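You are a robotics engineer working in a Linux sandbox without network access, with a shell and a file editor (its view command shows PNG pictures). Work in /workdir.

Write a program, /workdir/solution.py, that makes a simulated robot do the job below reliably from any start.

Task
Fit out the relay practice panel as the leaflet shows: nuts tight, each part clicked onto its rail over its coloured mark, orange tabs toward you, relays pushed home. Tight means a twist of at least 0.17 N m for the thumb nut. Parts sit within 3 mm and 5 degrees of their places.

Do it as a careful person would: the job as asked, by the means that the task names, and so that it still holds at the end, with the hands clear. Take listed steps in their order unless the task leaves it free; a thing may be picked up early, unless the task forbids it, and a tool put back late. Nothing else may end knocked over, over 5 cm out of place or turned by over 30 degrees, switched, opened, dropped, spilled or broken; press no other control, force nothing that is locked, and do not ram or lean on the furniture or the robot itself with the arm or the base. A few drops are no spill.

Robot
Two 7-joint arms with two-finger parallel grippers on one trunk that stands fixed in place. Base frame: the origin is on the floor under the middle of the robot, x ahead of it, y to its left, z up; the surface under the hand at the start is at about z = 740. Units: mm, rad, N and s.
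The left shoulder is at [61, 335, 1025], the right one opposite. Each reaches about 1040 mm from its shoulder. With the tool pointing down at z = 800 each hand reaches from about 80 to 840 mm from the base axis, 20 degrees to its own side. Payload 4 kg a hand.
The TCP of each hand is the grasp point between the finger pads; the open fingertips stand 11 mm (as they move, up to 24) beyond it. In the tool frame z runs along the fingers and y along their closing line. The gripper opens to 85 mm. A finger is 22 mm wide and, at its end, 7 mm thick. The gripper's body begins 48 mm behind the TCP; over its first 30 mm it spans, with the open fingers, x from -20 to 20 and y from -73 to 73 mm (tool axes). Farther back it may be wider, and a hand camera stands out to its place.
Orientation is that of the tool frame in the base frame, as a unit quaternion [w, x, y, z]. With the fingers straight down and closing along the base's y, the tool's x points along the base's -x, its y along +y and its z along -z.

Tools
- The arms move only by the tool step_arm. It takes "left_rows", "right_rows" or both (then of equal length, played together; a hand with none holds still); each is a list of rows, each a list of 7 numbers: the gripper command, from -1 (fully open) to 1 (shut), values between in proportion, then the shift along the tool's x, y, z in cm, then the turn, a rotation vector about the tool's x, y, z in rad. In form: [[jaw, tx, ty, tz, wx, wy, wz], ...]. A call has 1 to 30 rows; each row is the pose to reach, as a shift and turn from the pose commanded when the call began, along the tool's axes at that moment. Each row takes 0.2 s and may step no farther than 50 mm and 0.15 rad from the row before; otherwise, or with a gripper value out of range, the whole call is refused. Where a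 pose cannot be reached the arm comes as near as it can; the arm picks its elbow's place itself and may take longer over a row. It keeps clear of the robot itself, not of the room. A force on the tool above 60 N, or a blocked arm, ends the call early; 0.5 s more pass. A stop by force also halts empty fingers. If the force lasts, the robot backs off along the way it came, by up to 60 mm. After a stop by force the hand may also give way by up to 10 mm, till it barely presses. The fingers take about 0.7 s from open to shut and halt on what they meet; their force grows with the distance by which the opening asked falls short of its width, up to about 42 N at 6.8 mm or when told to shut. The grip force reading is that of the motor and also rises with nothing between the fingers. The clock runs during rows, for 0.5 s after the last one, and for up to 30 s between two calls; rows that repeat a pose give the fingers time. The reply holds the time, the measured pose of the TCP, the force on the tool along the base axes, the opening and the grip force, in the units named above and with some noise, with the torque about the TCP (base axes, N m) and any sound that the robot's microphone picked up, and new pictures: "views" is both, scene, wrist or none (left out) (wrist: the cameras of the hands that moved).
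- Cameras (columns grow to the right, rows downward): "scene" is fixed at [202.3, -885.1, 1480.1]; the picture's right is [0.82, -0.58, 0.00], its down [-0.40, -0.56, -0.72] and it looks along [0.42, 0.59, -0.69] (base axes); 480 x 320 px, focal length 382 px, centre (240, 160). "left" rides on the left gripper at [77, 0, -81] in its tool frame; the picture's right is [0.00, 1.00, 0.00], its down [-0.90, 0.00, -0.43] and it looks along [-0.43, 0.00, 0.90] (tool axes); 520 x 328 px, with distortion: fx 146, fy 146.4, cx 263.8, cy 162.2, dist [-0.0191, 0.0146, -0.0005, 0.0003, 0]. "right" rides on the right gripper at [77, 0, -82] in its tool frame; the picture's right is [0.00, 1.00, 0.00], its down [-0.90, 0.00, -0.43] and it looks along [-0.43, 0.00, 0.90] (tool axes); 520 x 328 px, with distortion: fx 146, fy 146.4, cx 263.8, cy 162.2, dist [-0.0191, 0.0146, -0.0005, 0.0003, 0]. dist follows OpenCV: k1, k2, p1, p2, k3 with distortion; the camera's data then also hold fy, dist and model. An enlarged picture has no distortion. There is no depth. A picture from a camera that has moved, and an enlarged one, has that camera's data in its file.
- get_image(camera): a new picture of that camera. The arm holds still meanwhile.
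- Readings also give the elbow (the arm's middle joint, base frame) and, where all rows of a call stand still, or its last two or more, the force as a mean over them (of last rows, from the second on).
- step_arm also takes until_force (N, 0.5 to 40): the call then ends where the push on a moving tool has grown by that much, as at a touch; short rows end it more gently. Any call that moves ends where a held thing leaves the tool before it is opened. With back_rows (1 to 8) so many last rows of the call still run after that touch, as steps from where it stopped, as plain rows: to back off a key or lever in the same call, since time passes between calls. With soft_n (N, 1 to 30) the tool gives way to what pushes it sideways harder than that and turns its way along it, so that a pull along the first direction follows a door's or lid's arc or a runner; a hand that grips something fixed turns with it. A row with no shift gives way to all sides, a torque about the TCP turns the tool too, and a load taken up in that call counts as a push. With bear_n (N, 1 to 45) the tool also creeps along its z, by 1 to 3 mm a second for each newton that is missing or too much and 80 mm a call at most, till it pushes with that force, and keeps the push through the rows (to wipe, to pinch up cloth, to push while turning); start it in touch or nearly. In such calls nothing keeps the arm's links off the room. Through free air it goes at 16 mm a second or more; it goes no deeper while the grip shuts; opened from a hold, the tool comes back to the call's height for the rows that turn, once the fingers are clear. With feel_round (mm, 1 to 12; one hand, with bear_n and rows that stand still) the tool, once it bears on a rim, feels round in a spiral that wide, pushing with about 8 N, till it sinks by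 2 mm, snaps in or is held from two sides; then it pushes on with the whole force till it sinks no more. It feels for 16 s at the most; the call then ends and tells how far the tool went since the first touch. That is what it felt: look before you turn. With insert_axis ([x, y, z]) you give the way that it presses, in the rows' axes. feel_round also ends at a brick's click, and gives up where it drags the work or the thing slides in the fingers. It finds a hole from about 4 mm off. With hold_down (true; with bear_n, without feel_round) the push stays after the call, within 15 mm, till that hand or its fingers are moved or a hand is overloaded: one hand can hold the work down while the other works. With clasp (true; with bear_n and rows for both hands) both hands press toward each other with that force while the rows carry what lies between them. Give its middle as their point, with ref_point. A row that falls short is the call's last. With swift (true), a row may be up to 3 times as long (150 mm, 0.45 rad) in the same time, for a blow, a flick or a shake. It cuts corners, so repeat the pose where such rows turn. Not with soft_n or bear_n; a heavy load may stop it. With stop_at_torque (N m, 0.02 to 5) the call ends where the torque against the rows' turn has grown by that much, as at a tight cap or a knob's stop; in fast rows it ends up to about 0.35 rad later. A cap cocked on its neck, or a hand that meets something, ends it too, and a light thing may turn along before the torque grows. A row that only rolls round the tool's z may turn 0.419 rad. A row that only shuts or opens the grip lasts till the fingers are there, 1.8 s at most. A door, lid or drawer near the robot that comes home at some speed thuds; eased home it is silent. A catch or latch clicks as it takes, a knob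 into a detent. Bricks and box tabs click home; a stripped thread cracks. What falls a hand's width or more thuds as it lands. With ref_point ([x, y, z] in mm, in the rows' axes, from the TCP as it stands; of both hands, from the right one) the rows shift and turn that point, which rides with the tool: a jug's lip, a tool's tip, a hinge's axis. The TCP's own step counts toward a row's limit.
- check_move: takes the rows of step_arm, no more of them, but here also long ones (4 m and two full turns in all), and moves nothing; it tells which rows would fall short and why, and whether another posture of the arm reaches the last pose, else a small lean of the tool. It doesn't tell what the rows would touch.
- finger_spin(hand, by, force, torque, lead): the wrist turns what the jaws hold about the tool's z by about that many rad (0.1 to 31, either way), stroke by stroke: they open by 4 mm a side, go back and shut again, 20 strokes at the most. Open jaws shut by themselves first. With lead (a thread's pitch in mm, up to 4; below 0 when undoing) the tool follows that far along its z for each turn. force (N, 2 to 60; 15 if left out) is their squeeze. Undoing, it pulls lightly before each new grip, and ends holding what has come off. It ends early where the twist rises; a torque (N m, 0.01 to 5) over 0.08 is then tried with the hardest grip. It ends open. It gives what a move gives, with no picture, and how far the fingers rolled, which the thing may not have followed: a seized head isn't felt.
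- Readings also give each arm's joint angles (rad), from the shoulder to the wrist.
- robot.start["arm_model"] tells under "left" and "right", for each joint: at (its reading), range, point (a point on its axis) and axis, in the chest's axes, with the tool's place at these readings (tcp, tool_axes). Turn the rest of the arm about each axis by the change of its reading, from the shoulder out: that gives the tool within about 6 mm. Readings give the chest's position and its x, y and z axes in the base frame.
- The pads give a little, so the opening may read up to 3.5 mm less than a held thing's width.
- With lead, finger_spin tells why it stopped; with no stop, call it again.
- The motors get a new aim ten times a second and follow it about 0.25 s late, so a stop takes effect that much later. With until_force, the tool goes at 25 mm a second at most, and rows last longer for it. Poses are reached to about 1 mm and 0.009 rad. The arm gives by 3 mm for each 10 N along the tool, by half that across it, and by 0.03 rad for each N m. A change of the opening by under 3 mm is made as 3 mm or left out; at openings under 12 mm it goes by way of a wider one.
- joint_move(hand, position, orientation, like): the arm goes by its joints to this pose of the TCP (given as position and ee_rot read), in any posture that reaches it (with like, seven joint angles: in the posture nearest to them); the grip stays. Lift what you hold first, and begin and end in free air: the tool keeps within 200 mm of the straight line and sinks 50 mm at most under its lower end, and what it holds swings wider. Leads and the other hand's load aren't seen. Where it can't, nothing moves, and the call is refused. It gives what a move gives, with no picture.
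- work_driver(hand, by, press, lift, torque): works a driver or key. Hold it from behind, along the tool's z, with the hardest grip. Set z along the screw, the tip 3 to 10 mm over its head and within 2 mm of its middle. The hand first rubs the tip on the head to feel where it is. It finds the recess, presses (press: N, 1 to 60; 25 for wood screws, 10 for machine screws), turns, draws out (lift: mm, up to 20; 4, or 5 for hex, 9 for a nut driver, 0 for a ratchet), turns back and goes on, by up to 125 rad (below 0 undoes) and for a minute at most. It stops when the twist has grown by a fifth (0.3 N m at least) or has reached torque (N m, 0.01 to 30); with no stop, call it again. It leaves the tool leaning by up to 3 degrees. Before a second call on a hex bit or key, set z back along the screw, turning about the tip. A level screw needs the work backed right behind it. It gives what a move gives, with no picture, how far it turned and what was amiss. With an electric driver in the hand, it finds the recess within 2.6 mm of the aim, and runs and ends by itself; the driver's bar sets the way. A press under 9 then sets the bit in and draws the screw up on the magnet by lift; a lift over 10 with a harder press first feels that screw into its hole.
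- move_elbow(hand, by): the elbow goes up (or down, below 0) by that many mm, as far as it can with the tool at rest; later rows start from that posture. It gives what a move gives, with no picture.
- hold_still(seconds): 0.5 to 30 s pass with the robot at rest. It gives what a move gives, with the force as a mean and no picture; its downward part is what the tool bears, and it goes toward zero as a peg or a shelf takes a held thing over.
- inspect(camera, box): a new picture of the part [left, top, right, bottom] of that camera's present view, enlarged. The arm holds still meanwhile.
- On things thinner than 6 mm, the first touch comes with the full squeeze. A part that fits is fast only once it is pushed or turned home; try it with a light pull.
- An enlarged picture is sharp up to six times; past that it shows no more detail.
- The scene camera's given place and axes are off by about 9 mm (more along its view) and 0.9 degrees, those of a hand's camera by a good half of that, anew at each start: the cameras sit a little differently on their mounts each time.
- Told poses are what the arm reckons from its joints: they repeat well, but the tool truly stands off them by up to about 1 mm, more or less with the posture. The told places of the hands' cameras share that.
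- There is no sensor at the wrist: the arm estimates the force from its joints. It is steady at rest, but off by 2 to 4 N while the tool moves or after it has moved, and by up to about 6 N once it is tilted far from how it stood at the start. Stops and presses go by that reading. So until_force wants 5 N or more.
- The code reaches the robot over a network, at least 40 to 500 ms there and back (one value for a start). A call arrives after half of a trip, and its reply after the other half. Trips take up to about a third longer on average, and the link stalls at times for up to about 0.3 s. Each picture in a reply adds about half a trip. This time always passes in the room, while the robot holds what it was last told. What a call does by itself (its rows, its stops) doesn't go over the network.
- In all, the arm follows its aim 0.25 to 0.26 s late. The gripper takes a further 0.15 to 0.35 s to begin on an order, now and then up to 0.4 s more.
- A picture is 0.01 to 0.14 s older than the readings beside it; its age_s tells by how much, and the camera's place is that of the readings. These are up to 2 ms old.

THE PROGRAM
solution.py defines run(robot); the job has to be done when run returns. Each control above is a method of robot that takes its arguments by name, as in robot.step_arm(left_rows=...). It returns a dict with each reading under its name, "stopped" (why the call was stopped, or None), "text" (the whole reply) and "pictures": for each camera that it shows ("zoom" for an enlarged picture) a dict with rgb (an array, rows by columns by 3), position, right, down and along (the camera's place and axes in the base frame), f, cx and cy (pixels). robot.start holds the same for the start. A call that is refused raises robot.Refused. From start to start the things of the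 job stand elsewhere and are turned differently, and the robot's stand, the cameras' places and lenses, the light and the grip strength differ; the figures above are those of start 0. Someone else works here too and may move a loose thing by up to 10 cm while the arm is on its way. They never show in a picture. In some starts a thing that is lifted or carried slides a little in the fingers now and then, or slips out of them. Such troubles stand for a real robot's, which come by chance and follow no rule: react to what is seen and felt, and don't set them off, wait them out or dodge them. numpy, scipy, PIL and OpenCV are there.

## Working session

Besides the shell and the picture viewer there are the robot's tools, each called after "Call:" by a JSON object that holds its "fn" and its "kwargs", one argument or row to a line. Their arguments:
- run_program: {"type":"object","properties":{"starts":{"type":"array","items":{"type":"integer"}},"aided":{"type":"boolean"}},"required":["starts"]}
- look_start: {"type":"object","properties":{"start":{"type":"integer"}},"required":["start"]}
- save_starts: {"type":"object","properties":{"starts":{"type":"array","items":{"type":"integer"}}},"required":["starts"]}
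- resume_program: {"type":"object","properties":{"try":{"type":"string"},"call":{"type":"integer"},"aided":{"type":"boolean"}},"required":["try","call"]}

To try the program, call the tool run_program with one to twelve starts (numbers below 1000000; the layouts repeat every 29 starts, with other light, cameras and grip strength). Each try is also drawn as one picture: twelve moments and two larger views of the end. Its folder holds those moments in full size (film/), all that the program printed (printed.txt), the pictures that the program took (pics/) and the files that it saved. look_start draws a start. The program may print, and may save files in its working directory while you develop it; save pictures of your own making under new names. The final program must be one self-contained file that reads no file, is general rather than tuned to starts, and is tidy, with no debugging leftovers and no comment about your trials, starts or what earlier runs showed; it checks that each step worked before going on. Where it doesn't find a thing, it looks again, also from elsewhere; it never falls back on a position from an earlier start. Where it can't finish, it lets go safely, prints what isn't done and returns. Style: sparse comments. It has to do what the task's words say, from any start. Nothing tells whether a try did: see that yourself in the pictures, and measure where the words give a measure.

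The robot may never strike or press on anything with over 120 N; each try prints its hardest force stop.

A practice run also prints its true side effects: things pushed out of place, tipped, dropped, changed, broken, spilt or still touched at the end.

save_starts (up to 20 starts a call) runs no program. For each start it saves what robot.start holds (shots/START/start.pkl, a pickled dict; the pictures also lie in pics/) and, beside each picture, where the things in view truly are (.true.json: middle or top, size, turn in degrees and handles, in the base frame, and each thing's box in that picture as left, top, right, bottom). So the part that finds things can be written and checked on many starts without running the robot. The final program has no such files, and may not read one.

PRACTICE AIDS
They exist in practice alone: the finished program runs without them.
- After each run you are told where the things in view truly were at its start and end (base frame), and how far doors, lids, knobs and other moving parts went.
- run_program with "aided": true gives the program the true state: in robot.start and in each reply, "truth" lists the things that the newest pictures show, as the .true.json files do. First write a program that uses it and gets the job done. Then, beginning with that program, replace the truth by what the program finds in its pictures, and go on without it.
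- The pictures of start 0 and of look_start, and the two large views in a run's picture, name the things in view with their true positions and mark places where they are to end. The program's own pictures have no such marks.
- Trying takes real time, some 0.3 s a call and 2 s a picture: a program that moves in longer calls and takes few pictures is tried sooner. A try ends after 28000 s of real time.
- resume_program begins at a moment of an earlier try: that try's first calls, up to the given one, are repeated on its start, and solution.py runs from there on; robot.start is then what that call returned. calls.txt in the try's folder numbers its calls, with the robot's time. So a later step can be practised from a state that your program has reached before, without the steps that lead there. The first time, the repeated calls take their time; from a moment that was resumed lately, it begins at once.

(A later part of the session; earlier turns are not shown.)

```bash
cd /workdir; cat src/a_geom.py src/b_shapes.py
```

```text
"""Fits out the relay practice panel. Lengths in mm, poses as 4x4 matrices in the base frame."""
import collections
import contextlib
import copy
import dataclasses
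import functools
import itertools

import cv2
import numpy as np
from scipy import ndimage
from scipy.optimize import least_squares
from scipy.spatial import ConvexHull, cKDTree
from scipy.spatial.transform import Rotation

PI = np.pi
X, Y, Z = np.eye(3)


class Trouble(Exception):
    """A step did not work."""


# ---------------------------------------------------------------- geometry

def rotation(vector):
    return cv2.Rodrigues(np.array(vector, float))[0]


def rotvec(matrix):
    return Rotation.from_matrix(matrix).as_rotvec()


def pose(position=(0, 0, 0), axes=np.eye(3)):
    out = np.eye(4)
    out[:3, :3], out[:3, 3] = axes, position
    return out


def shift(x=0.0, y=0.0, z=0.0):
    return pose((x, y, z))


def turn(x=0.0, y=0.0, z=0.0):
    return pose(axes=rotation((x, y, z)))


def nudge(six):
    return pose(six[:3], rotation(six[3:]))


def inv(frame):
    return pose(-frame[:3, :3].T @ frame[:3, 3], frame[:3, :3].T)


def apply(frame, points):
    return np.asarray(points, float) @ frame[:3, :3].T + frame[:3, 3]


def offset(a, b):
    """Shift and rotation vector that lead from a to b, in a's axes."""
    step = inv(a) @ b
    return np.r_[step[:3, 3], rotvec(step[:3, :3])]


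def apart(a, b):
    six = offset(a, b)
    return np.linalg.norm(six[:3]), np.linalg.norm(six[3:])


def heading(frame):
    return np.arctan2(frame[1, 0], frame[0, 0])


def wrap(angle):
    return (angle + PI) % (2 * PI) - PI


def mix(a, b, share):
    return a + (b - a) * share


def unit(vectors):
    return vectors / (np.linalg.norm(vectors, axis=-1, keepdims=True) + 1e-9)


def box(x0, x1, y0, y1, z0, z1):
    return np.array(list(itertools.product((x0, x1), (y0, y1), (z0, z1))), float)


def ring(radius, z, x=0.0, y=0.0, n=24):
    angles = np.arange(n) * 2 * PI / n
    return np.c_[x + radius * np.cos(angles), y + radius * np.sin(angles), np.full(n, z)]


def rectangle(x, y, half_x, half_y, z):
    return [(x + a * half_x, y + b * half_y, z) for a, b in ((-1, -1), (1, -1), (1, 1), (-1, 1))]


# ---------------------------------------------------------------- shapes

def hull_planes(corners):
    return np.unique(ConvexHull(corners).equations.round(5), axis=0)


def hull_edges(corners):
    hull = ConvexHull(corners)
    for face, neighbours in enumerate(hull.neighbors):
        for k, other in enumerate(neighbours):
            if other > face and hull.equations[face, :3] @ hull.equations[other, :3] < 0.94:
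                yield corners[np.delete(hull.simplices[face], k)]


def loop(points):
    points = np.array(points, float)
    return list(zip(points, np.roll(points, -1, axis=0)))


def along_lines(lines, pitch):
    """Points spread along line segments, with their tangents."""
    points, tangents = [np.zeros((0, 3))], [np.zeros((0, 3))]
    for a, b in np.array(lines, float):
        n = max(1, round(np.linalg.norm(b - a) / pitch))
        points.append(a + np.outer((np.arange(n) + 0.5) / n, b - a))
        tangents.append(np.tile(unit(b - a), (n, 1)))
    return np.vstack(points), np.vstack(tangents)


class Shape:
    """A union of convex solids, with points on its edges and on further visible lines."""

    def __init__(self, solids, lines=(), pitch=2.0):
        planes = [hull_planes(solid) for solid in solids]
        self.planes = np.vstack(planes)
        self.firsts = np.cumsum([0] + [len(p) for p in planes[:-1]])
        self.solids, self.lines = solids, list(lines)
        self.corners = np.vstack(solids)
        self.middle = (self.corners.min(0) + self.corners.max(0)) / 2
        self.radius = np.linalg.norm(self.corners - self.middle, axis=1).max()
        points, tangents = along_lines([e for solid in solids for e in hull_edges(solid)], pitch)
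        u = unit(np.cross(tangents, (0.31, 0.53, 0.79)))
        v = np.cross(tangents, u)
        filled = np.mean([self.distance(points + a * u + b * v) < 0 for a, b, _ in ring(0.3, 0, n=36)], axis=0)
        crease = (abs(filled - 0.5) > 0.04) & (filled < 0.95)
        drawn, drawn_tangents = along_lines(lines, pitch)
        self.points = np.vstack([points[crease], drawn])
        self.tangents = np.vstack([tangents[crease], drawn_tangents])
        self.skin = np.vstack([self.corners, points[::2]])

    def distance(self, points):
        """A lower bound of the distance to the surface; negative inside."""
        heights = points @ self.planes[:, :3].T + self.planes[:, 3]
        return np.maximum.reduceat(heights, self.firsts, axis=1).min(axis=1)

    def hides(self, eye, points, grow=-0.15):
        near = points @ self.planes[:, :3].T + self.planes[:, 3] - grow
        far = self.planes[:, :3] @ eye + self.planes[:, 3] - grow
        cross = near / (near - far + 1e-9)
        enter = np.where(near > 0, np.where(far > 0, 2, cross), 0)
        leave = np.where((near <= 0) & (far > 0), cross, 1)
        return (np.maximum.reduceat(enter, self.firsts, axis=1)
                < np.minimum.reduceat(leave, self.firsts, axis=1)).any(axis=1)


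def clearance(shape, frame, others):
    """The least distance between a shape and a list of (shape, pose), counted up to 30 mm."""
    least = 30.0
    for other, other_frame in others:
        relative = inv(frame) @ other_frame
        if shape.distance(apply(relative, other.middle[None]))[0] < other.radius + least:
            least = min(least, shape.distance(apply(relative, other.skin)).min(),
                        other.distance(apply(inv(relative), shape.skin)).min())
    return least


@functools.lru_cache(1)
def assembly(*things):
    """The plate with these things on it, as one shape."""
    solids = [apply(thing.frame, solid) for thing in things for solid in thing.shape.solids]
    return Shape(PLATE.solids + solids, PLATE.lines, pitch=6)


def room(bodies, obstacles):
    return min(clearance(*body, obstacles) for body in bodies)


def lowest(bodies):
    return min(apply(frame, shape.corners)[:, 2].min() for shape, frame in bodies)


def prism(half_x, profile):
    return np.array([(x, y, z) for x in (-half_x, half_x) for y, z in profile], float)


def slab(half_x, half_y, z0, z1):
    return box(-half_x, half_x, -half_y, half_y, z0, z1)


def cylinder(radius, z0, z1, x=0.0, y=0.0):
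    return np.vstack([ring(radius, z0, x, y), ring(radius, z1, x, y)])


def both_ends(solid):
    return [solid, solid * (1, -1, 1)]


def feet(half_x, half_y):
    return both_ends(prism(half_x, [(18.2, FOOT), (18.2, 3), (20.5, 0), (half_y, 0), (half_y, FOOT)]))


def screws(radius, z, xs, y):
    return [line for x in xs for end in (-y, y) for line in loop(ring(radius, z, x, end, n=8))]


def base_shape(half_x, lines=()):
    grooves = [((-10, y, SOCKET), (10, y, SOCKET)) for y in (-13.1, 13.1)]
    return Shape(feet(half_x, 36.9) + [slab(half_x, 36.9, FOOT, 16.8), slab(half_x, 26, 16.8, 26.8),
                                       slab(half_x, 15, 26.8, SOCKET), box(-5, 5, -43, -36.9, 1.2, 3.6)],
                 grooves + list(lines))


def finger_reach(gap):
    """How far the fingertips stand beyond the TCP."""
    return np.sqrt(57.5 ** 2 - (gap / 2 - 5.7) ** 2) - 33


@functools.lru_cache(None)
def gripper_shape(gap):
    y, z = gap / 2, finger_reach(gap)
    pad = box(-11, 11, y, y + 7.5, z - 38, z)
    finger = prism(11, [(y + 7, z - 16), (y + 12, z - 22), (y + 15, z - 38), (y + 7, z - 38)])
    links = prism(19.6, [(y + 1, z - 38), (y + 15, z - 36), (y + 31.5, z - 47), (62 + y * 0.28, -60),
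                         (68, -72 - gap / 4), (7, -95), (5, -72)])
    return Shape(both_ends(pad) + both_ends(finger) + both_ends(links), pitch=4)


def hand(gap, tool):
    return [(gripper_shape(round(gap)), tool), (PALM, tool), (WRIST, tool)]


PALM = Shape([slab(38, 43, -145, -64)], pitch=5)
WRIST = Shape([np.vstack([box(55, 100, -22, 22, -115, -70), box(30, 31, -12, 12, -135, -110)]),
               box(-62, 80, -46, 46, -180, -140), box(-62, -38, -20, 20, -140, -90), slab(46, 46, -350, -180)], pitch=6)

TABLE = 740.0
FOOT = 7.7
SOCKET = 28.8
PLATE_TOP = 20.0
STRIP = 3.0
STUD_TOP = 20.0
STUD_X, RAIL_Y = 108.0, 47.0
PIN_X, PIN_ROWS = 6.6, np.array([-6.9, 0.3, 5.3, 9.4])
PIN_LENGTH = 6.0
REST_TOP = 16.0

# x, y, half width and half length of the coloured marks
MARKS = {
    "circuit breaker": [(-70, RAIL_Y, 9, 40)],
    "earth bar": [(66, RAIL_Y, 8, 33)],
    "red block": [(-19.6, RAIL_Y, 6, 33)],
    "grey block": [(-6.5, RAIL_Y, 6, 33), (6.5, RAIL_Y, 6, 33)],
    "blue block": [(19.6, RAIL_Y, 6, 33)],
    "narrow black base": [(-68, -RAIL_Y, 11.5, 37)],
    "blue base": [(-25, -RAIL_Y, 11.5, 37)],
    "wide black base": [(21, -RAIL_Y, 15, 37)],
    "grey base": [(68, -RAIL_Y, 15, 37)],
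}
STUDS = list(itertools.product((-STUD_X, STUD_X), (RAIL_Y, -RAIL_Y)))
DOT_PITCH = 5.5
DOTS = np.array([(i, j, 0) for i in range(-21, 22) for j in range(-16, 17)]) * DOT_PITCH

PLATE = Shape([slab(125, 100, -PLATE_TOP, 0)] + both_ends(box(-120, 120, RAIL_Y - 12, RAIL_Y + 12, 0, STRIP)),
              [line for marks in MARKS.values() for mark in marks for line in loop(rectangle(*mark, 0))], pitch=4)
STUD = Shape([slab(3, 3, 0, STUD_TOP)])
RAIL = Shape([slab(118, 13.5, 0, 1)] + both_ends(box(-118, 118, 12.5, 13.5, 1, 6.5))
             + both_ends(box(-118, 118, 12.5, 17.5, 6.5, 7.5)),
             loop(ring(4, 1, -STUD_X)) + loop(ring(4, 1, STUD_X))
             + [line for x in range(-75, 76, 25) for line in loop(
                 [(x + a + 6.5 * np.sign(a), b, 1) for a, b, _ in apply(turn(z=PI / 10 + 0.01), ring(2.5, 0, n=10))])],
             pitch=5)
NUT = Shape([cylinder(7, 0, 8.6), np.vstack([ring(11.7, 8.6), ring(11.15, 18)])], loop(ring(3.3, 18, n=16)))
BREAKER = Shape(feet(8.75, 40) + [slab(8.75, 40, FOOT, 49.6), slab(8.75, 22.3, 49.6, 67.8),
                                  box(-5.8, 5.8, -15.6, -8.2, 67.8, 76.5)],
                loop(rectangle(0, 15, 7.5, 3.2, 67.8)) + screws(4.5, 49.6, [0], 31))
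EARTH_BAR = Shape(feet(7.9, 28.2) + [slab(7.9, 28.2, FOOT, 25.3), slab(4.5, 25.9, 25.3, 35.7)],
                  [line for y in (4.35, 13.05, 21.75) for line in screws(3.6, 35.7, [0], y)])
BLOCK = Shape(feet(6, 25) + [prism(6, [(s * y, z) for s in (-1, 1) for y, z in ((25, FOOT), (25, 33.8), (17, 45.9))])])
NARROW_BASE = base_shape(11.25)
WIDE_BASE = base_shape(14.6, screws(2.9, 26.8, (-10.5, -3.5, 3.5, 10.5), 20.5) + screws(2.9, 16.8, (-7, 0, 7), 31.5))
AMBER_RELAY = Shape([slab(10.55, 13.4, 0, 35.5)], pitch=1.5)
CLEAR_RELAY = Shape([slab(10.3, 13.25, 0, 35.5)],
                    loop(rectangle(0, 0, 10.3, 13.25, 6.2)) + loop(rectangle(0, 10.55, 9.3, 2.6, 35.5))
                    + 3 * [line for x in (-6.1, 6.1) for line in loop(rectangle(x, 10.9, 1.1, 0.85, 35.5))], pitch=1.5)
TIMER = Shape([slab(10.65, 13.75, 0, 45.6), cylinder(8.2, 45.6, 50.6, y=-4)], loop(rectangle(0, 10, 9, 2.5, 45.6)), 1.5)
CHANNEL = Shape([slab(114.5, 20, 0, 5)] + both_ends(box(-114.5, 114.5, 11, 20, 5, 11)), pitch=5)
RAIL_REST = Shape([box(x - 6, x + 6, -62, 62, 0, REST_TOP) for x in (-70, 70)] + [slab(64, 6, 0, 6)], pitch=5)
LEAFLET = Shape([prism(210, [(0, 0), (148, 260), (160, 254), (15, 0)])[:, (1, 0, 2)], box(0, 190, -210, 210, 0, 3)], pitch=5)
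```

```bash
cd /workdir; cat src/c_vision.py src/d_kinds.py
```

```text
# ---------------------------------------------------------------- pictures

def sample(image, pixels):
    pixels = np.asarray(pixels, np.float32)
    grid = pixels if pixels.ndim == 3 else pixels[None]
    values = cv2.remap(image, grid, None, cv2.INTER_LINEAR)
    return values if pixels.ndim == 3 else values[0]


def gradients(image):
    smooth = cv2.GaussianBlur(image.astype(np.float32), (0, 0), 0.7)
    return [cv2.Sobel(smooth, cv2.CV_32F, 1 - k, k, scale=1 / 8) for k in (0, 1)]


def tint(rgb):
    """Log red over green, log blue over green, and log green."""
    red, green, blue = np.moveaxis(np.log(np.asarray(rgb, np.float32) + 8), -1, 0)
    return np.stack([red - green, blue - green, green], -1)


def told_pose(picture):
    axes = np.c_[picture["right"], picture["down"], picture["along"]]
    return pose(picture["position"], Rotation.from_matrix(axes).as_matrix())


class View:
    """An enlarged picture, its camera, and the things known to stand in the way."""

    def __init__(self, picture, camera, tool, blockers, wood=0.0):
        self.rgb = picture["rgb"]
        self.f = picture["f"]
        self.centre = np.array([picture["cx"], picture["cy"]]) - 0.5
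        self.size = np.array(self.rgb.shape[1::-1])
        self.camera, self.tool, self.blockers = camera, tool, list(blockers)
        self.wood = wood

    @functools.lru_cache(6)
    def gradients(self):
        return gradients(self.rgb)

    def odd(self):
        """Where the picture shows something other than bare wood."""
        tints = tint(cv2.GaussianBlur(self.rgb, (0, 0), 1.2)) - self.wood
        slope = np.hypot(*(cv2.Sobel(tints[..., 2], -1, 1 - k, k, scale=1 / 8) for k in (0, 1)))
        slope *= min(2.0, self.scale(self.ground(self.size / 2, TABLE)))
        around = cv2.resize(tint(cv2.medianBlur(self.rgb[::8, ::8].copy(), 25)), self.rgb.shape[1::-1]) - self.wood
        pale = ((tints - around) @ np.float32([(-1, 1, 0.6), (-1, 1, 0)]).T > (0.2, 0.09)).all(2)
        odd = (np.hypot(1.3 * tints[..., 0], tints[..., 1]) > 0.17) | (slope > 0.07) | pale
        return cv2.morphologyEx(odd.astype(np.uint8), cv2.MORPH_CLOSE, np.ones((5, 5)))

    def colour(self, mask):
        """The tint within a mask, against that of the table."""
        bare = self.rgb[::4, ::4][self.odd[::4, ::4] == 0]
        table = np.median(tint(bare), axis=0) if len(bare) > 300 else self.wood
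        return np.median(tint(self.rgb[mask > 0]), axis=0) - table if mask.any() else np.zeros(3)

    def carried(self, step):
        """This picture, after the camera and all that it showed have moved by step."""
        view = copy.copy(self)
        view.camera, view.tool = step @ self.camera, step @ self.tool
        view.blockers = [(shape, step @ frame) for shape, frame in self.blockers]
        return view

    def project(self, points):
        local = apply(inv(self.camera), points)
        return self.f * local[..., :2] / np.maximum(local[..., 2:], 1) + self.centre

    def ground(self, pixels, z):
        flat = (np.asarray(pixels, float) - self.centre) / self.f
        rays = flat @ self.camera[:3, :2].T + self.camera[:3, 2]
        return self.camera[:3, 3] + rays * (z - self.camera[2, 3]) / np.minimum(rays[..., 2:], -1e-3)

    def flatten(self, points, z):
        """Where points appear on the level z."""
        eye = self.camera[:3, 3]
        return (eye + (points - eye) * (z - eye[2]) / (points[..., 2:] - eye[2]))[..., :2]

    def covers(self, pixels):
        return ((pixels > 2) & (pixels < self.size - 3)).all(axis=-1)

    def scale(self, point):
        """Pixels for each mm at that point."""
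        return self.f / max(apply(inv(self.camera), point)[2], 20)

    def shows(self, points):
        seen = self.covers(self.project(points))
        for shape, frame in self.blockers:
            back = inv(frame)
            seen[seen] = ~shape.hides(apply(back, self.camera[:3, 3]), apply(back, points[seen]), grow=0.5)
        return seen

    def shows_on(self, shape, frame, points):
        seen = ~shape.hides(apply(inv(frame), self.camera[:3, 3]), points)
        seen[seen] = self.shows(apply(frame, points[seen]))
        return seen

    def edges(self, shape, frame):
        """The visible edge points of a shape: place, pixel and normal in the picture."""
        seen = self.shows_on(shape, frame, shape.points)
        places = apply(frame, shape.points[seen])
        pixels = self.project(places)
        run = unit(self.project(apply(frame, (shape.points + shape.tangents)[seen])) - pixels)
        return places, pixels, run[:, ::-1] * (1, -1)

    def nearest_edges(self, pixels, normals, reach):
        """Distance along each normal to the likeliest edge, and its weight."""
        steps = np.arange(-np.ceil(reach) - 1, np.ceil(reach) + 2)
        probes = pixels[:, None] + steps[:, None] * normals[:, None]
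        gx, gy = (sample(g, probes) for g in self.gradients())
        nx, ny = normals[:, 0, None, None], normals[:, 1, None, None]
        across = np.linalg.norm(gx * nx + gy * ny, axis=2)
        sharp = np.maximum(across - 1.5 * np.linalg.norm(gx * ny - gy * nx, axis=2), 0)[:, 1:-1]
        left, mid, right = across[:, :-2], across[:, 1:-1], across[:, 2:]
        weight = ((mid >= left) & (mid > right)) * sharp ** 2 / (sharp ** 2 + 25)
        where = steps[1:-1] + 0.5 * (left - right) / np.minimum(left + right - 2 * mid, -1e-6)
        best = np.argmax(weight * sharp ** 0.2 * np.exp(-(steps[1:-1] / reach) ** 2), axis=1)
        rows = np.arange(len(pixels))
        return np.clip(where[rows, best], steps[0], steps[-1]), weight[rows, best]

    def outline(self, shape, frame):
        mask = np.zeros(self.rgb.shape[:2], np.uint8)
        for solid in shape.solids:
            corners = apply(frame, solid)
            depths = apply(inv(self.camera), corners)[:, 2] - 5
            cuts = [(a * far - b * near) / (far - near) for a, near in zip(corners, depths) if near <= 0
                    for b, far in zip(corners, depths) if far > 0]
            if depths.max() > 0:
                corners = np.vstack([corners[depths > 0], *cuts])
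                cv2.fillConvexPoly(mask, cv2.convexHull(self.project(corners).round().astype(np.int32)), 1)
        return mask


def edge_score(shape, frame, views, within=0.45):
    """The share of a shape's visible edges that the pictures confirm."""
    votes = []
    for view in views:
        _, pixels, normals = view.edges(shape, frame)
        if len(pixels):
            slack = max(1.0, within * view.scale(frame[:3, 3]))
            miss, weight = view.nearest_edges(pixels, normals, slack)
            votes.extend(weight * np.exp(-(miss / slack) ** 4))
    return np.sum(votes) / max(len(votes), 25)


ON_TABLE = (20, 20, 0.01, 1e-4, 1e-4, 0.5)
NEAR_LEVEL = (20, 20, 1, 0.003, 0.003, 0.2)
FREE = (20, 20, 20, 0.2, 0.2, 0.2)


def best_of(scored):
    return max(scored, key=lambda item: item[1])


def fit(shape, guess, views, spread=ON_TABLE, axes=np.eye(3), reach=3.0):
    """Moves a shape onto the edges in the pictures. spread: how freely it shifts and turns in axes."""
    pivot = pose(apply(guess, shape.middle), axes)
    frame, total = guess, np.zeros(6)
    prior = np.diag(1 / np.square(spread))
    for span in np.geomspace(reach, 0.4, 7):
        rows, misses, weights, limits = [], [], [], []
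        for view in views:
            places, pixels, normals = view.edges(shape, frame)
            if len(places) < 5:
                continue
            limit = max(1.5, span * view.scale(pivot[:3, 3]))
            miss, weight = view.nearest_edges(pixels, normals, limit)
            push = np.stack([((view.project(places + 0.1 * a) - pixels) * normals).sum(1) * 10 for a in axes.T], 1)
            rows.append(np.c_[push, np.cross(apply(inv(pivot), places), push)])
            misses.append(miss)
            weights.append(weight)
            limits.append(np.full(len(miss), limit))
        if not rows:
            return guess, 0.0
        rows, misses, weights, limits = map(np.concatenate, (rows, misses, weights, limits))
        step = np.zeros(6)
        for soft in (1.0, 0.5, 0.35, 0.35):
            weighted = rows.T * weights / (1 + ((misses - rows @ step) / (soft * limits)) ** 2) ** 2
            step = np.linalg.solve(weighted @ rows + prior, weighted @ misses - prior @ total)
        total += step
        frame = pivot @ nudge(total) @ inv(pivot) @ guess
    return frame, edge_score(shape, frame, views)


def fit_in_hand(shape, guess, view):
    """The pose of a part between the pads, where it may have slid. One picture tells small changes of depth poorly."""
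    axes, middle = view.tool[:3, :3], apply(guess, shape.middle)
    ray = unit(middle - view.camera[:3, 3])
    roll = 0.2 if shape is RAIL else 1e-4

    def refit(frame):
        for reach in (1.8, 0.8):
            frame, score = fit(shape, frame, [view], (20, 20, 20, 1e-4, 0.2, roll), axes, reach)
        return frame, score

    best, score = refit(guess)
    if score < 0.72:
        trials = [pose(middle + aside * np.cross(ray, axes[:, 1]) + depth * ray, rotation(pitch * axes[:, 1]))
                  @ pose(-middle) @ guess
                  for aside in range(-10, 11, 2) for depth in (-7, 0, 7) for pitch in (-0.16, -0.08, 0, 0.08, 0.16)]
        trials.sort(key=lambda frame: -edge_score(shape, frame, [view], 1.0))
        slid, slid_score = best_of(map(refit, trials[:5]))
        if slid_score > score + 0.04:
            best, score = slid, slid_score
    kept, kept_score = fit(shape, guess, [view], (20, 20, 0.003, 1e-4, 1e-4, roll), axes, 1.5)
    deeper = (apply(best, shape.middle) - apply(kept, shape.middle)) @ ray
    unsure = shape is CLEAR_RELAY and abs(deeper) < 4 and score < kept_score + 0.2
    return (kept, kept_score) if unsure or score < kept_score + 0.04 else (best, score)


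def edge_field(view, middle, half, cell):
    """Edges seen from above on a grid round middle, as vectors at twice the angle of their normal."""
    steps = (np.arange(4 * half + 2) - 2 * half - 0.5) * cell / 2
    pixels = view.project(middle + np.dstack(np.broadcast_arrays(steps[None], steps[:, None], 0)))
    gx, gy = gradients(sample(view.rgb, pixels))
    field = np.dstack([(gx * gx - gy * gy).sum(2), 2 * (gx * gy).sum(2)])
    field /= np.linalg.norm(field, axis=2, keepdims=True) + 50
    field *= cv2.erode(view.covers(pixels).astype(np.uint8), np.ones((5, 5)))[..., None]
    return cv2.resize(cv2.GaussianBlur(field, (0, 0), 1.6), (2 * half + 1,) * 2, interpolation=cv2.INTER_AREA)


def match(shape, frames, view, radius, keep=3, finest=1.0):
    """Slides each trial pose level by up to radius; returns those that lie best on the edges."""
    middle = apply(frames[0], shape.middle)
    middle[2] = (middle[2] + 2 * apply(frames[0], shape.corners)[:, 2].max()) / 3
    cell = np.clip(shape.radius / 28, finest, 2.7)
    slide, half = int(radius / cell) + 1, int(1.4 * shape.radius / cell) + 3
    field = np.moveaxis(edge_field(view, middle, half + slide, cell), 2, 0).copy()
    windows = np.lib.stride_tricks.sliding_window_view(field, (2 * slide + 1,) * 2, axis=(1, 2))
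    step = 1 + len(shape.points) // 300
    points, tangents = shape.points[::step], shape.tangents[::step]
    found = []
    for frame in frames:
        seen = ~shape.hides(apply(inv(frame), view.camera[:3, 3]), points)
        flat = view.flatten(apply(frame, points[seen]), middle[2])
        run = unit(view.flatten(apply(frame, (points + tangents)[seen]), middle[2]) - flat)
        u, v = np.clip(((flat - middle[:2]) / cell + half).round().astype(int), 0, 2 * half).T
        once = np.unique(u * 1000 + v, return_index=True)[1]
        template = np.array([run[:, 1] ** 2 - run[:, 0] ** 2, -2 * run[:, 0] * run[:, 1]], np.float32)
        _, score, _, place = cv2.minMaxLoc(np.tensordot(template[:, once], windows[:, v[once], u[once]]))
        found.append((score / (len(once) + 1), shift(*(np.array(place) - slide) * cell) @ frame))
    best = []
    for _, frame in sorted(found, key=lambda item: -item[0]):
        if len(best) < keep and all(apart(frame, other)[1] > 0.3 or apart(frame, other)[0] > 12 for other in best):
            best.append(frame)
    return best


def all_headings(shape, rest, place, level, count=0):
    """A shape that rests as given on a level, with its middle over place, turned every way."""
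    middle = apply(rest, shape.middle)
    lying = shift(-middle[0], -middle[1], -apply(rest, shape.corners)[:, 2].min()) @ rest
    count = count or 4 * int(min(20, shape.radius / 3))
    return [shift(place[0], place[1], level) @ turn(z=2 * PI * k / count) @ lying for k in range(count)]


def fit_dots(shape, guess, views, spread):
    """Refines the plate's pose on its perforation; also returns how many holes agree."""
    seen = []
    for view in views:
        scale = view.scale(view.ground(view.size / 2, guess[2, 3]))
        size = 2 * int(1.5 * scale) + 3
        dark = cv2.morphologyEx(view.rgb.astype(np.float32).mean(2), cv2.MORPH_BLACKHAT, np.ones((size, size)))
        dark = cv2.GaussianBlur(dark, (0, 0), max(1.0, 0.55 * scale))
        v, u = np.array(np.nonzero(((dark == cv2.dilate(dark, np.ones((5, 5)))) & (dark > 12))[1:-1, 1:-1])) + 1
        peaks = np.c_[u, v].astype(float)
        for axis, (a, b) in enumerate(((dark[v, u - 1], dark[v, u + 1]), (dark[v - 1, u], dark[v + 1, u]))):
            peaks[:, axis] += 0.5 * (a - b) / np.minimum(a + b - 2 * dark[v, u], -1e-6)
        dots = DOTS[~shape.hides(apply(inv(guess), view.camera[:3, 3]), DOTS + (0, 0, 0.1))]
        dots = dots[view.shows(apply(guess, dots))]
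        if len(peaks) and len(dots):
            seen.append((view, scale, dots, cKDTree(peaks)))
    six, count = np.zeros(6), 0
    for limit in (1.6, 0.7, 0.3):
        pairs = []
        for view, scale, dots, tree in seen:
            gap, index = tree.query(view.project(apply(guess @ nudge(six), dots)))
            pairs.append((view, dots[gap < limit * scale], tree.data[index[gap < limit * scale]]))
        count = sum(len(dots) for _, dots, _ in pairs)
        if count < 12:
            return guess, 0

        def misses(x):
            off = [(view.project(apply(guess @ nudge(x), dots)) - peaks).ravel() for view, dots, peaks in pairs]
            off = np.concatenate(off)
            return np.r_[off / (1 + (off / 0.5) ** 2) ** 0.25, 0.3 * x / spread]

        six = least_squares(misses, six, x_scale=[1, 1, 1, 0.01, 0.01, 0.01]).x
    return guess @ nudge(six), count


def search_plate(shape, view, places, radius):
    trials = [frame @ way for place in places for way in (np.eye(4), turn(z=PI))
              for frame in match(shape, all_headings(PLATE, np.eye(4), place, TABLE), view, radius, keep=2)]
    trials.sort(key=lambda frame: -edge_score(shape, frame, [view], 3))
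    return best_of(fit(shape, frame, [view], (20, 20, 5, 0.01, 0.01, 0.2), reach=5) for frame in trials[:4])


def sight_plate(view, guess):
    """The bare plate's pose as one uncalibrated picture shows it, or None."""
    trials = [guess @ turn(z=a) @ shift(z=z) for a in (-0.03, 0, 0.03) for z in (-8, 0, 8)]
    frame, _ = fit(PLATE, match(PLATE, trials, view, 25)[0], [view], FREE, reach=4)
    frame, holes = fit_dots(PLATE, frame, [view], FREE)
    return frame if holes > 150 and edge_score(PLATE, frame, [view], 0.8) > 0.4 else None


def track_plate(shape, view, guess):
    """The pose of a plate that has hardly turned, or None. The holes repeat, so the edges tell which is which."""
    seen = view.shows_on(shape, guess, shape.points)
    edges = copy.copy(PLATE)
    edges.points, edges.tangents = shape.points[seen], shape.tangents[seen]
    by_edges = best_of(fit(edges, trial, [view], reach=5) for trial in [guess] + match(edges, [guess], view, 110))[0]
    trials = [guess, by_edges] if apart(guess, by_edges)[0] < 7 else [by_edges]
    frame, holes = best_of(fit_dots(shape, trial, [view], NEAR_LEVEL) for trial in trials)
    if holes > 60:
        trials = [frame @ shift(x * DOT_PITCH, y * DOT_PITCH) for x in (0, -1, 1) for y in (0, -1, 1)]
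    else:
        trials = [fit(edges, trial, [view], NEAR_LEVEL, reach=1.5)[0] for trial in trials]
    frame, score = best_of((trial, edge_score(edges, trial, [view], 0.8)) for trial in trials)
    return frame if score > (0.28 if holes > 60 else 0.42) else None


def solve_mount(sightings):
    """The error of a camera's mount and the plate's pose, from (told camera pose, plate pose as seen)."""
    first = sightings[0][1]

    def misses(x):
        return np.concatenate([offset(first @ nudge(x[6:]), camera @ nudge(x[:6]) @ inv(camera) @ plate)
                               * (1, 1, 1, 200, 200, 200) for camera, plate in sightings]
                              + [x[:6] * (0.015, 0.015, 0.015, 8, 8, 8)])

    result = least_squares(misses, np.zeros(12), loss="soft_l1", f_scale=0.3)
    return nudge(result.x[:6]), first @ nudge(result.x[6:]), abs(result.fun[:-6]).max()


# ---------------------------------------------------------------- kinds of parts

UPRIGHT, ON_SIDE, ON_END, OVERTURNED = np.eye(4), turn(y=PI / 2), turn(x=PI / 2), turn(y=PI)
HALF_TURN = [np.eye(4), turn(z=PI)]
TILTS = (0, 0.25, -0.25, 0.5, -0.5, 0.75, -0.75)


@dataclasses.dataclass(eq=False)
class Grip:
    tool: np.ndarray
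    width: float
    cost: float


def pinch(closing, approach, tip, width, cost=0.0):
    """Tool poses in a part's frame, both ways round and tilted, with the fingers no deeper than tip."""
    grips = []
    for flip, tilt in itertools.product(HALF_TURN, TILTS):
        straight = pose(tip - 6 * approach, np.c_[np.cross(closing, approach), closing, approach]) @ flip
        deeper = (6 - 11 * abs(np.sin(tilt))) / np.cos(tilt)
        grips.append(Grip(straight @ turn(y=tilt) @ shift(z=deeper - finger_reach(width)), width, cost + 4 * abs(tilt)))
    return grips


def side_pinch(closing, across, depth, z, width, cost=0.0):
    return [grip for way in (across, -across) for grip in pinch(closing, way, way * depth + z * Z, width, cost)]


@functools.lru_cache(None)
def nips(shape):
    """Shallow grips all round a part, for when it lies where its usual grips have no room."""
    if shape is NUT:
        return [grip for way in ring(1, 0, n=12) for grip in pinch(np.cross(way, Z), way, 4 * way + 13.3 * Z, 23, 3)
                + pinch(Z, way, 9 * Z, 18, 4) + pinch(way, -Z, 12 * Z, 23, 2)]
    if shape is RAIL:
        return [grip for x in (-105, -70, 70, 105)
                for grip in pinch(Y, -Z, (x, 0, 3), 35, abs(x) / 20) + pinch(Y, Z, (x, 0, 5), 27, abs(x) / 20)]
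    cores = {BLOCK: [(0, slab(6, 25, FOOT, 42)), (1, slab(6, 25, 0, 33.8))],
             BREAKER: [(0, slab(8.75, 40, FOOT, 49.6)), (0, slab(8.75, 22.3, 49.6, 67.8)),
                       (1, slab(8.75, 22.3, 59, 67.8)), (2, box(-8.75, 8.75, 5, 6, FOOT, 67.8))],
             EARTH_BAR: [(0, slab(7.9, 28.2, FOOT, 25.3)), (1, slab(7.9, 28.2, 0, 25.3))]}
    for base, half in ((NARROW_BASE, 11.25), (WIDE_BASE, 14.6)):
        cores[base] = [(0, slab(half, 33, FOOT, 26.8)), (2, slab(half, 6, FOOT, SOCKET))]
    half_x, half_y, top = shape.corners.max(0)
    relay = [(0, shape.solids[0]), (1, shape.solids[0]), (2, slab(half_x, half_y, -PIN_LENGTH, top))]
    grips = []
    for axis, core in cores.get(shape, relay):
        middle, size, closing = core.mean(0), np.ptp(core, axis=0), np.eye(3)[axis]
        for way in (sign * np.roll(closing, k) for k in (1, 2) for sign in (1, -1)):
            across = np.cross(way, closing)
            for side in (0, -1, 1):
                tip = middle + way * (7.5 - size / 2) + side * across * np.maximum(size / 2 - 2, 0)
                grips += pinch(closing, way, tip, size[axis], 3 + abs(side) + axis)
    return grips


def patch_cue(points, weights, bias):
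    """Evidence from -1 to 1 that some points of a part have a telling tint."""
    def cue(shape, frame, view):
        seen = points[view.shows_on(shape, frame, points)]
        if not len(seen):
            return 0.0
        tints = tint(sample(view.rgb, view.project(apply(frame, seen)))) - view.wood
        return np.clip(tints @ weights + bias, -1, 1).sum() / (len(seen) + 1)
    return cue


def pin_cue(shape, frame, view):
    """Evidence from -1 to 1 that a relay's uneven pin rows run as its pose says."""
    def faintest_pin(x, rows, zs):
        ys = np.arange(-1, 1.1, 0.25)[:, None, None] + rows[:, None] + (-1.1, 0, 1.1)
        tints = tint(sample(view.rgb, view.project(apply(frame, spots([x], ys.ravel(), zs))))) * (2, 2, 1)
        ridges = (-0.5, 1, -0.5) @ tints.reshape(*ys.shape, len(zs), 3).mean(3)
        return max(0, (ridges * unit(ridges.sum(1, keepdims=True))).sum(2).min(1).max())

    evidence = 0.0
    for x in (-PIN_X, PIN_X):
        zs = np.arange(0.75 - PIN_LENGTH, -1, 0.5)
        zs = zs[view.shows_on(shape, frame, spots([x], [0], zs))]
        if len(zs) > 2:
            right, mirrored = faintest_pin(x, PIN_ROWS, zs), faintest_pin(x, -PIN_ROWS, zs)
            evidence += 0.5 * (right - mirrored) / (right + mirrored + 0.03)
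    return evidence


def spots(xs, ys, zs):
    return np.array(list(itertools.product(xs, ys, zs)), float)


DARK = (0, 0, -2.5), -1.6
TAB_CUE = patch_cue(np.vstack([spots((-3.5, 3.5), (-38.5, -40.5), (1.2, 3.6)), spots((-2, 2), (-42,), (1.2, 3.6)),
                               spots((-5, 5), (-38.5, -39.5, -40.5), (2.4,))]), (2, -2, 0), -1.1)


class Kind:
    """twins: turns that leave a part the same; guises: turns that only its cues tell apart."""

    def __init__(self, shape, colour, spread, rests, grips, twins=HALF_TURN[:1], guises=HALF_TURN[:1], cues=()):
        self.shape, self.colour, self.colour_spread = shape, np.array(colour), np.array(spread)
        self.rests, self.tumbles = rests
        self.grips, self.twins, self.guises, self.cues = grips, twins, guises, cues


def block_kind(colour, spread):
    grips = (pinch(Y, -Z, (6.5, 0, 22.5), 50) + pinch(Y, -Z, (-6.5, 0, 22.5), 50) + side_pinch(Y, X, 4, 7.5, 50)
             + side_pinch(Z, X, 4, 26.8, 38.2, 1) + side_pinch(X, Y, -10, 8, 12, 1) + pinch(X, Z, 20 * Z, 12, 1))
    return Kind(BLOCK, colour, spread, ([ON_SIDE, UPRIGHT], [ON_END, OVERTURNED]), grips, twins=HALF_TURN)


def base_kind(shape, colour, spread):
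    width = np.ptp(shape.corners[:, 0])
    grips = (pinch(X, -Z, 13 * Z, width) + pinch(Y, -Z, 18.5 * Z, 52, 1.5) + pinch(X, Z, 20 * Z, width)
             + side_pinch(Y, X, 6, 30.3, 52) + side_pinch(Z, X, 6, 18.25, 21.1, 1))
    return Kind(shape, colour, spread, ([ON_SIDE, UPRIGHT], [OVERTURNED]), grips, guises=HALF_TURN, cues=[TAB_CUE])


def relay_kind(shape, colour, spread, end_cue):
    thick, wide, high = np.ptp(shape.solids[0], axis=0)
    top = shape.corners[:, 2].max()
    grips = (pinch(Y, -Z, 19.5 * Z, wide) + pinch(X, -Z, 19.5 * Z, thick, 1.5) + pinch(Y, Z, 12 * Z, wide)
             + side_pinch(Y, X, 5, 4, wide) + side_pinch(X, Y, 2, 4, thick)
             + side_pinch(Z, X, 7, (top - PIN_LENGTH) / 2, top + PIN_LENGTH, 6))
    guises = HALF_TURN + [shift(z=high) @ turn(x=PI), shift(z=high) @ turn(y=PI)]
    rests = [rest @ guise for rest in (ON_SIDE, ON_END) for guise in HALF_TURN], [OVERTURNED, UPRIGHT]
    return Kind(shape, colour, spread, rests, grips, guises=guises, cues=[end_cue, pin_cue])


KINDS = {
    "rail": Kind(RAIL, (-0.1, 0.15, -0.3), (0.2, 0.3, 2), ([UPRIGHT], [OVERTURNED]),
                 [grip for x in (0, -35, 35) for grip in pinch(Y, -Z, (x, 0, 1), 35, abs(x) / 25)]
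                 + pinch(Y, Z, (35, 0, 5.5), 27), twins=HALF_TURN),
    "thumb nut": Kind(NUT, (0.15, -0.6, -0.65), (0.2, 0.35, 0.9), ([UPRIGHT, OVERTURNED], [ON_SIDE]),
                      [grip for way in ring(1, 0, n=12)[:6] for grip in pinch(way, -Z, 8.5 * Z, 23)
                       + pinch(way, Z, 5.5 * Z, 14)] + side_pinch(Y, X, 4, -5.5, 14),
                      twins=[turn(z=a) for a in np.arange(4) * PI / 2]),
    "circuit breaker": Kind(BREAKER, (-0.12, 0.2, 0.1), (0.12, 0.15, 0.45), ([UPRIGHT, ON_SIDE], []),
                            pinch(X, -Z, 42 * Z, 17.5) + pinch(Y, -Z, 53 * Z, 44.6, 1.5) + side_pinch(Y, X, 6, 63, 44.6),
                            guises=HALF_TURN, cues=[patch_cue(spots((-4, 0, 4), (14, 16), (67.8,)), (3, 0, 0), -0.7),
                                                    patch_cue(spots((-5.8, 0, 5.8), (-13, -11), (73, 76.5)), *DARK)]),
    "earth bar": Kind(EARTH_BAR, (-0.82, -0.39, -0.25), (0.45, 0.3, 0.6), ([ON_SIDE, UPRIGHT], []),
                      pinch(X, -Z, 13 * Z, 16) + pinch(Y, -Z, 13 * Z, 56, 1.5) + side_pinch(Y, X, 5.5, 13, 56)
                      + side_pinch(Z, X, 5.5, 22.7, 30, 1), twins=HALF_TURN),
    "red block": block_kind((0.9, 0.13, -0.9), (0.5, 0.3, 0.8)),
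    "grey block": block_kind((-0.15, 0.24, -0.17), (0.12, 0.15, 0.5)),
    "blue block": block_kind((-0.63, 0.75, -0.45), (0.35, 0.35, 0.6)),
    "narrow black base": base_kind(NARROW_BASE, (-0.06, 0.11, -1.3), (0.15, 0.2, 0.5)),
    "blue base": base_kind(NARROW_BASE, (-0.58, 0.72, -0.48), (0.35, 0.35, 0.6)),
    "wide black base": base_kind(WIDE_BASE, (-0.06, 0.11, -1.3), (0.15, 0.2, 0.5)),
    "grey base": base_kind(WIDE_BASE, (-0.13, 0.22, -0.3), (0.15, 0.2, 0.35)),
    "clear relay": relay_kind(CLEAR_RELAY, (-0.04, 0.09, -0.48), (0.15, 0.2, 0.6), patch_cue(
        np.vstack([spots((-10.3, 0, 10.3), (-11, -3, 2.5, 11), (0, 3)), spots((-5, 5), (-13.25, 13.25), (3,))]), *DARK)),
    "amber relay": relay_kind(AMBER_RELAY, (0.3, -0.55, -0.62), (0.2, 0.35, 0.6),
                              patch_cue(spots((-9, -2, 2, 9), (-11, -3, 2.5, 11), (0,)), (-2, 2, -1), -0.2)),
    "timer": relay_kind(TIMER, (-0.085, 0.075, 0.25), (0.1, 0.15, 0.4), patch_cue(
        np.vstack([spots((-8.2, -4, 0, 4, 8.2), (-4,), (48, 50.6)), spots((0,), (-12.2, 4.2), (48,))]), *DARK)),
}
CHANNEL_KIND = Kind(CHANNEL, (0.3, 0.35, -0.35), (0.2, 0.2, 0.6), ([UPRIGHT], []), [])

Step = collections.namedtuple("Step", "name kind seat")
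ON_RAIL = STRIP + 7.5 - FOOT
RELAYS = {"narrow black base": "clear relay", "blue base": "clear relay",
          "wide black base": "amber relay", "grey base": "timer"}
STEPS = [Step(name, KINDS[name], shift(*place)) for name, *place in
         [("rail", 0, y, STRIP) for y in (RAIL_Y, -RAIL_Y)]
         + [("thumb nut", *stud, STRIP + 1) for stud in STUDS]
         + [(name, *mark[:2], ON_RAIL) for name, marks in MARKS.items() for mark in marks]
         + [(name, *MARKS[base][0][:2], ON_RAIL + SOCKET) for base, name in RELAYS.items()]]


class Thing:
    """A part, where it is, and what the pictures so far say for each of its guises."""

    def __init__(self, kind, frame, likeness=0.0, views=()):
        self.kind, self.shape, self.frame = kind, kind.shape, frame
        self.likeness, self.views = likeness, views
        self.votes = np.zeros(len(kind.guises))
        self.refused = self.in_doubt = False

    @property
    def body(self):
        return self.shape, self.frame

    @property
    def middle(self):
        return apply(self.frame, self.shape.middle)

    def orient(self, views):
        """Turns the pose the way round that the cues favour; tells whether that changed it."""
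        for view, cue in itertools.product(views, self.kind.cues):
            self.votes += view.scale(self.middle) * np.array([cue(self.shape, self.frame @ guise, view)
                                                              for guise in self.kind.guises])
        best = int(self.votes.argmax())
        self.frame = self.frame @ self.kind.guises[best]
        self.votes = self.votes[np.arange(len(self.votes)) ^ best]
        return best != 0

    def refuse(self):
        """Notes that the part would not go home. A relay is first tried the other way round."""
        self.in_doubt = self.refused or pin_cue not in self.kind.cues
        self.refused = True
        if not self.in_doubt:
            self.votes[1] = self.votes[0] + 30
```

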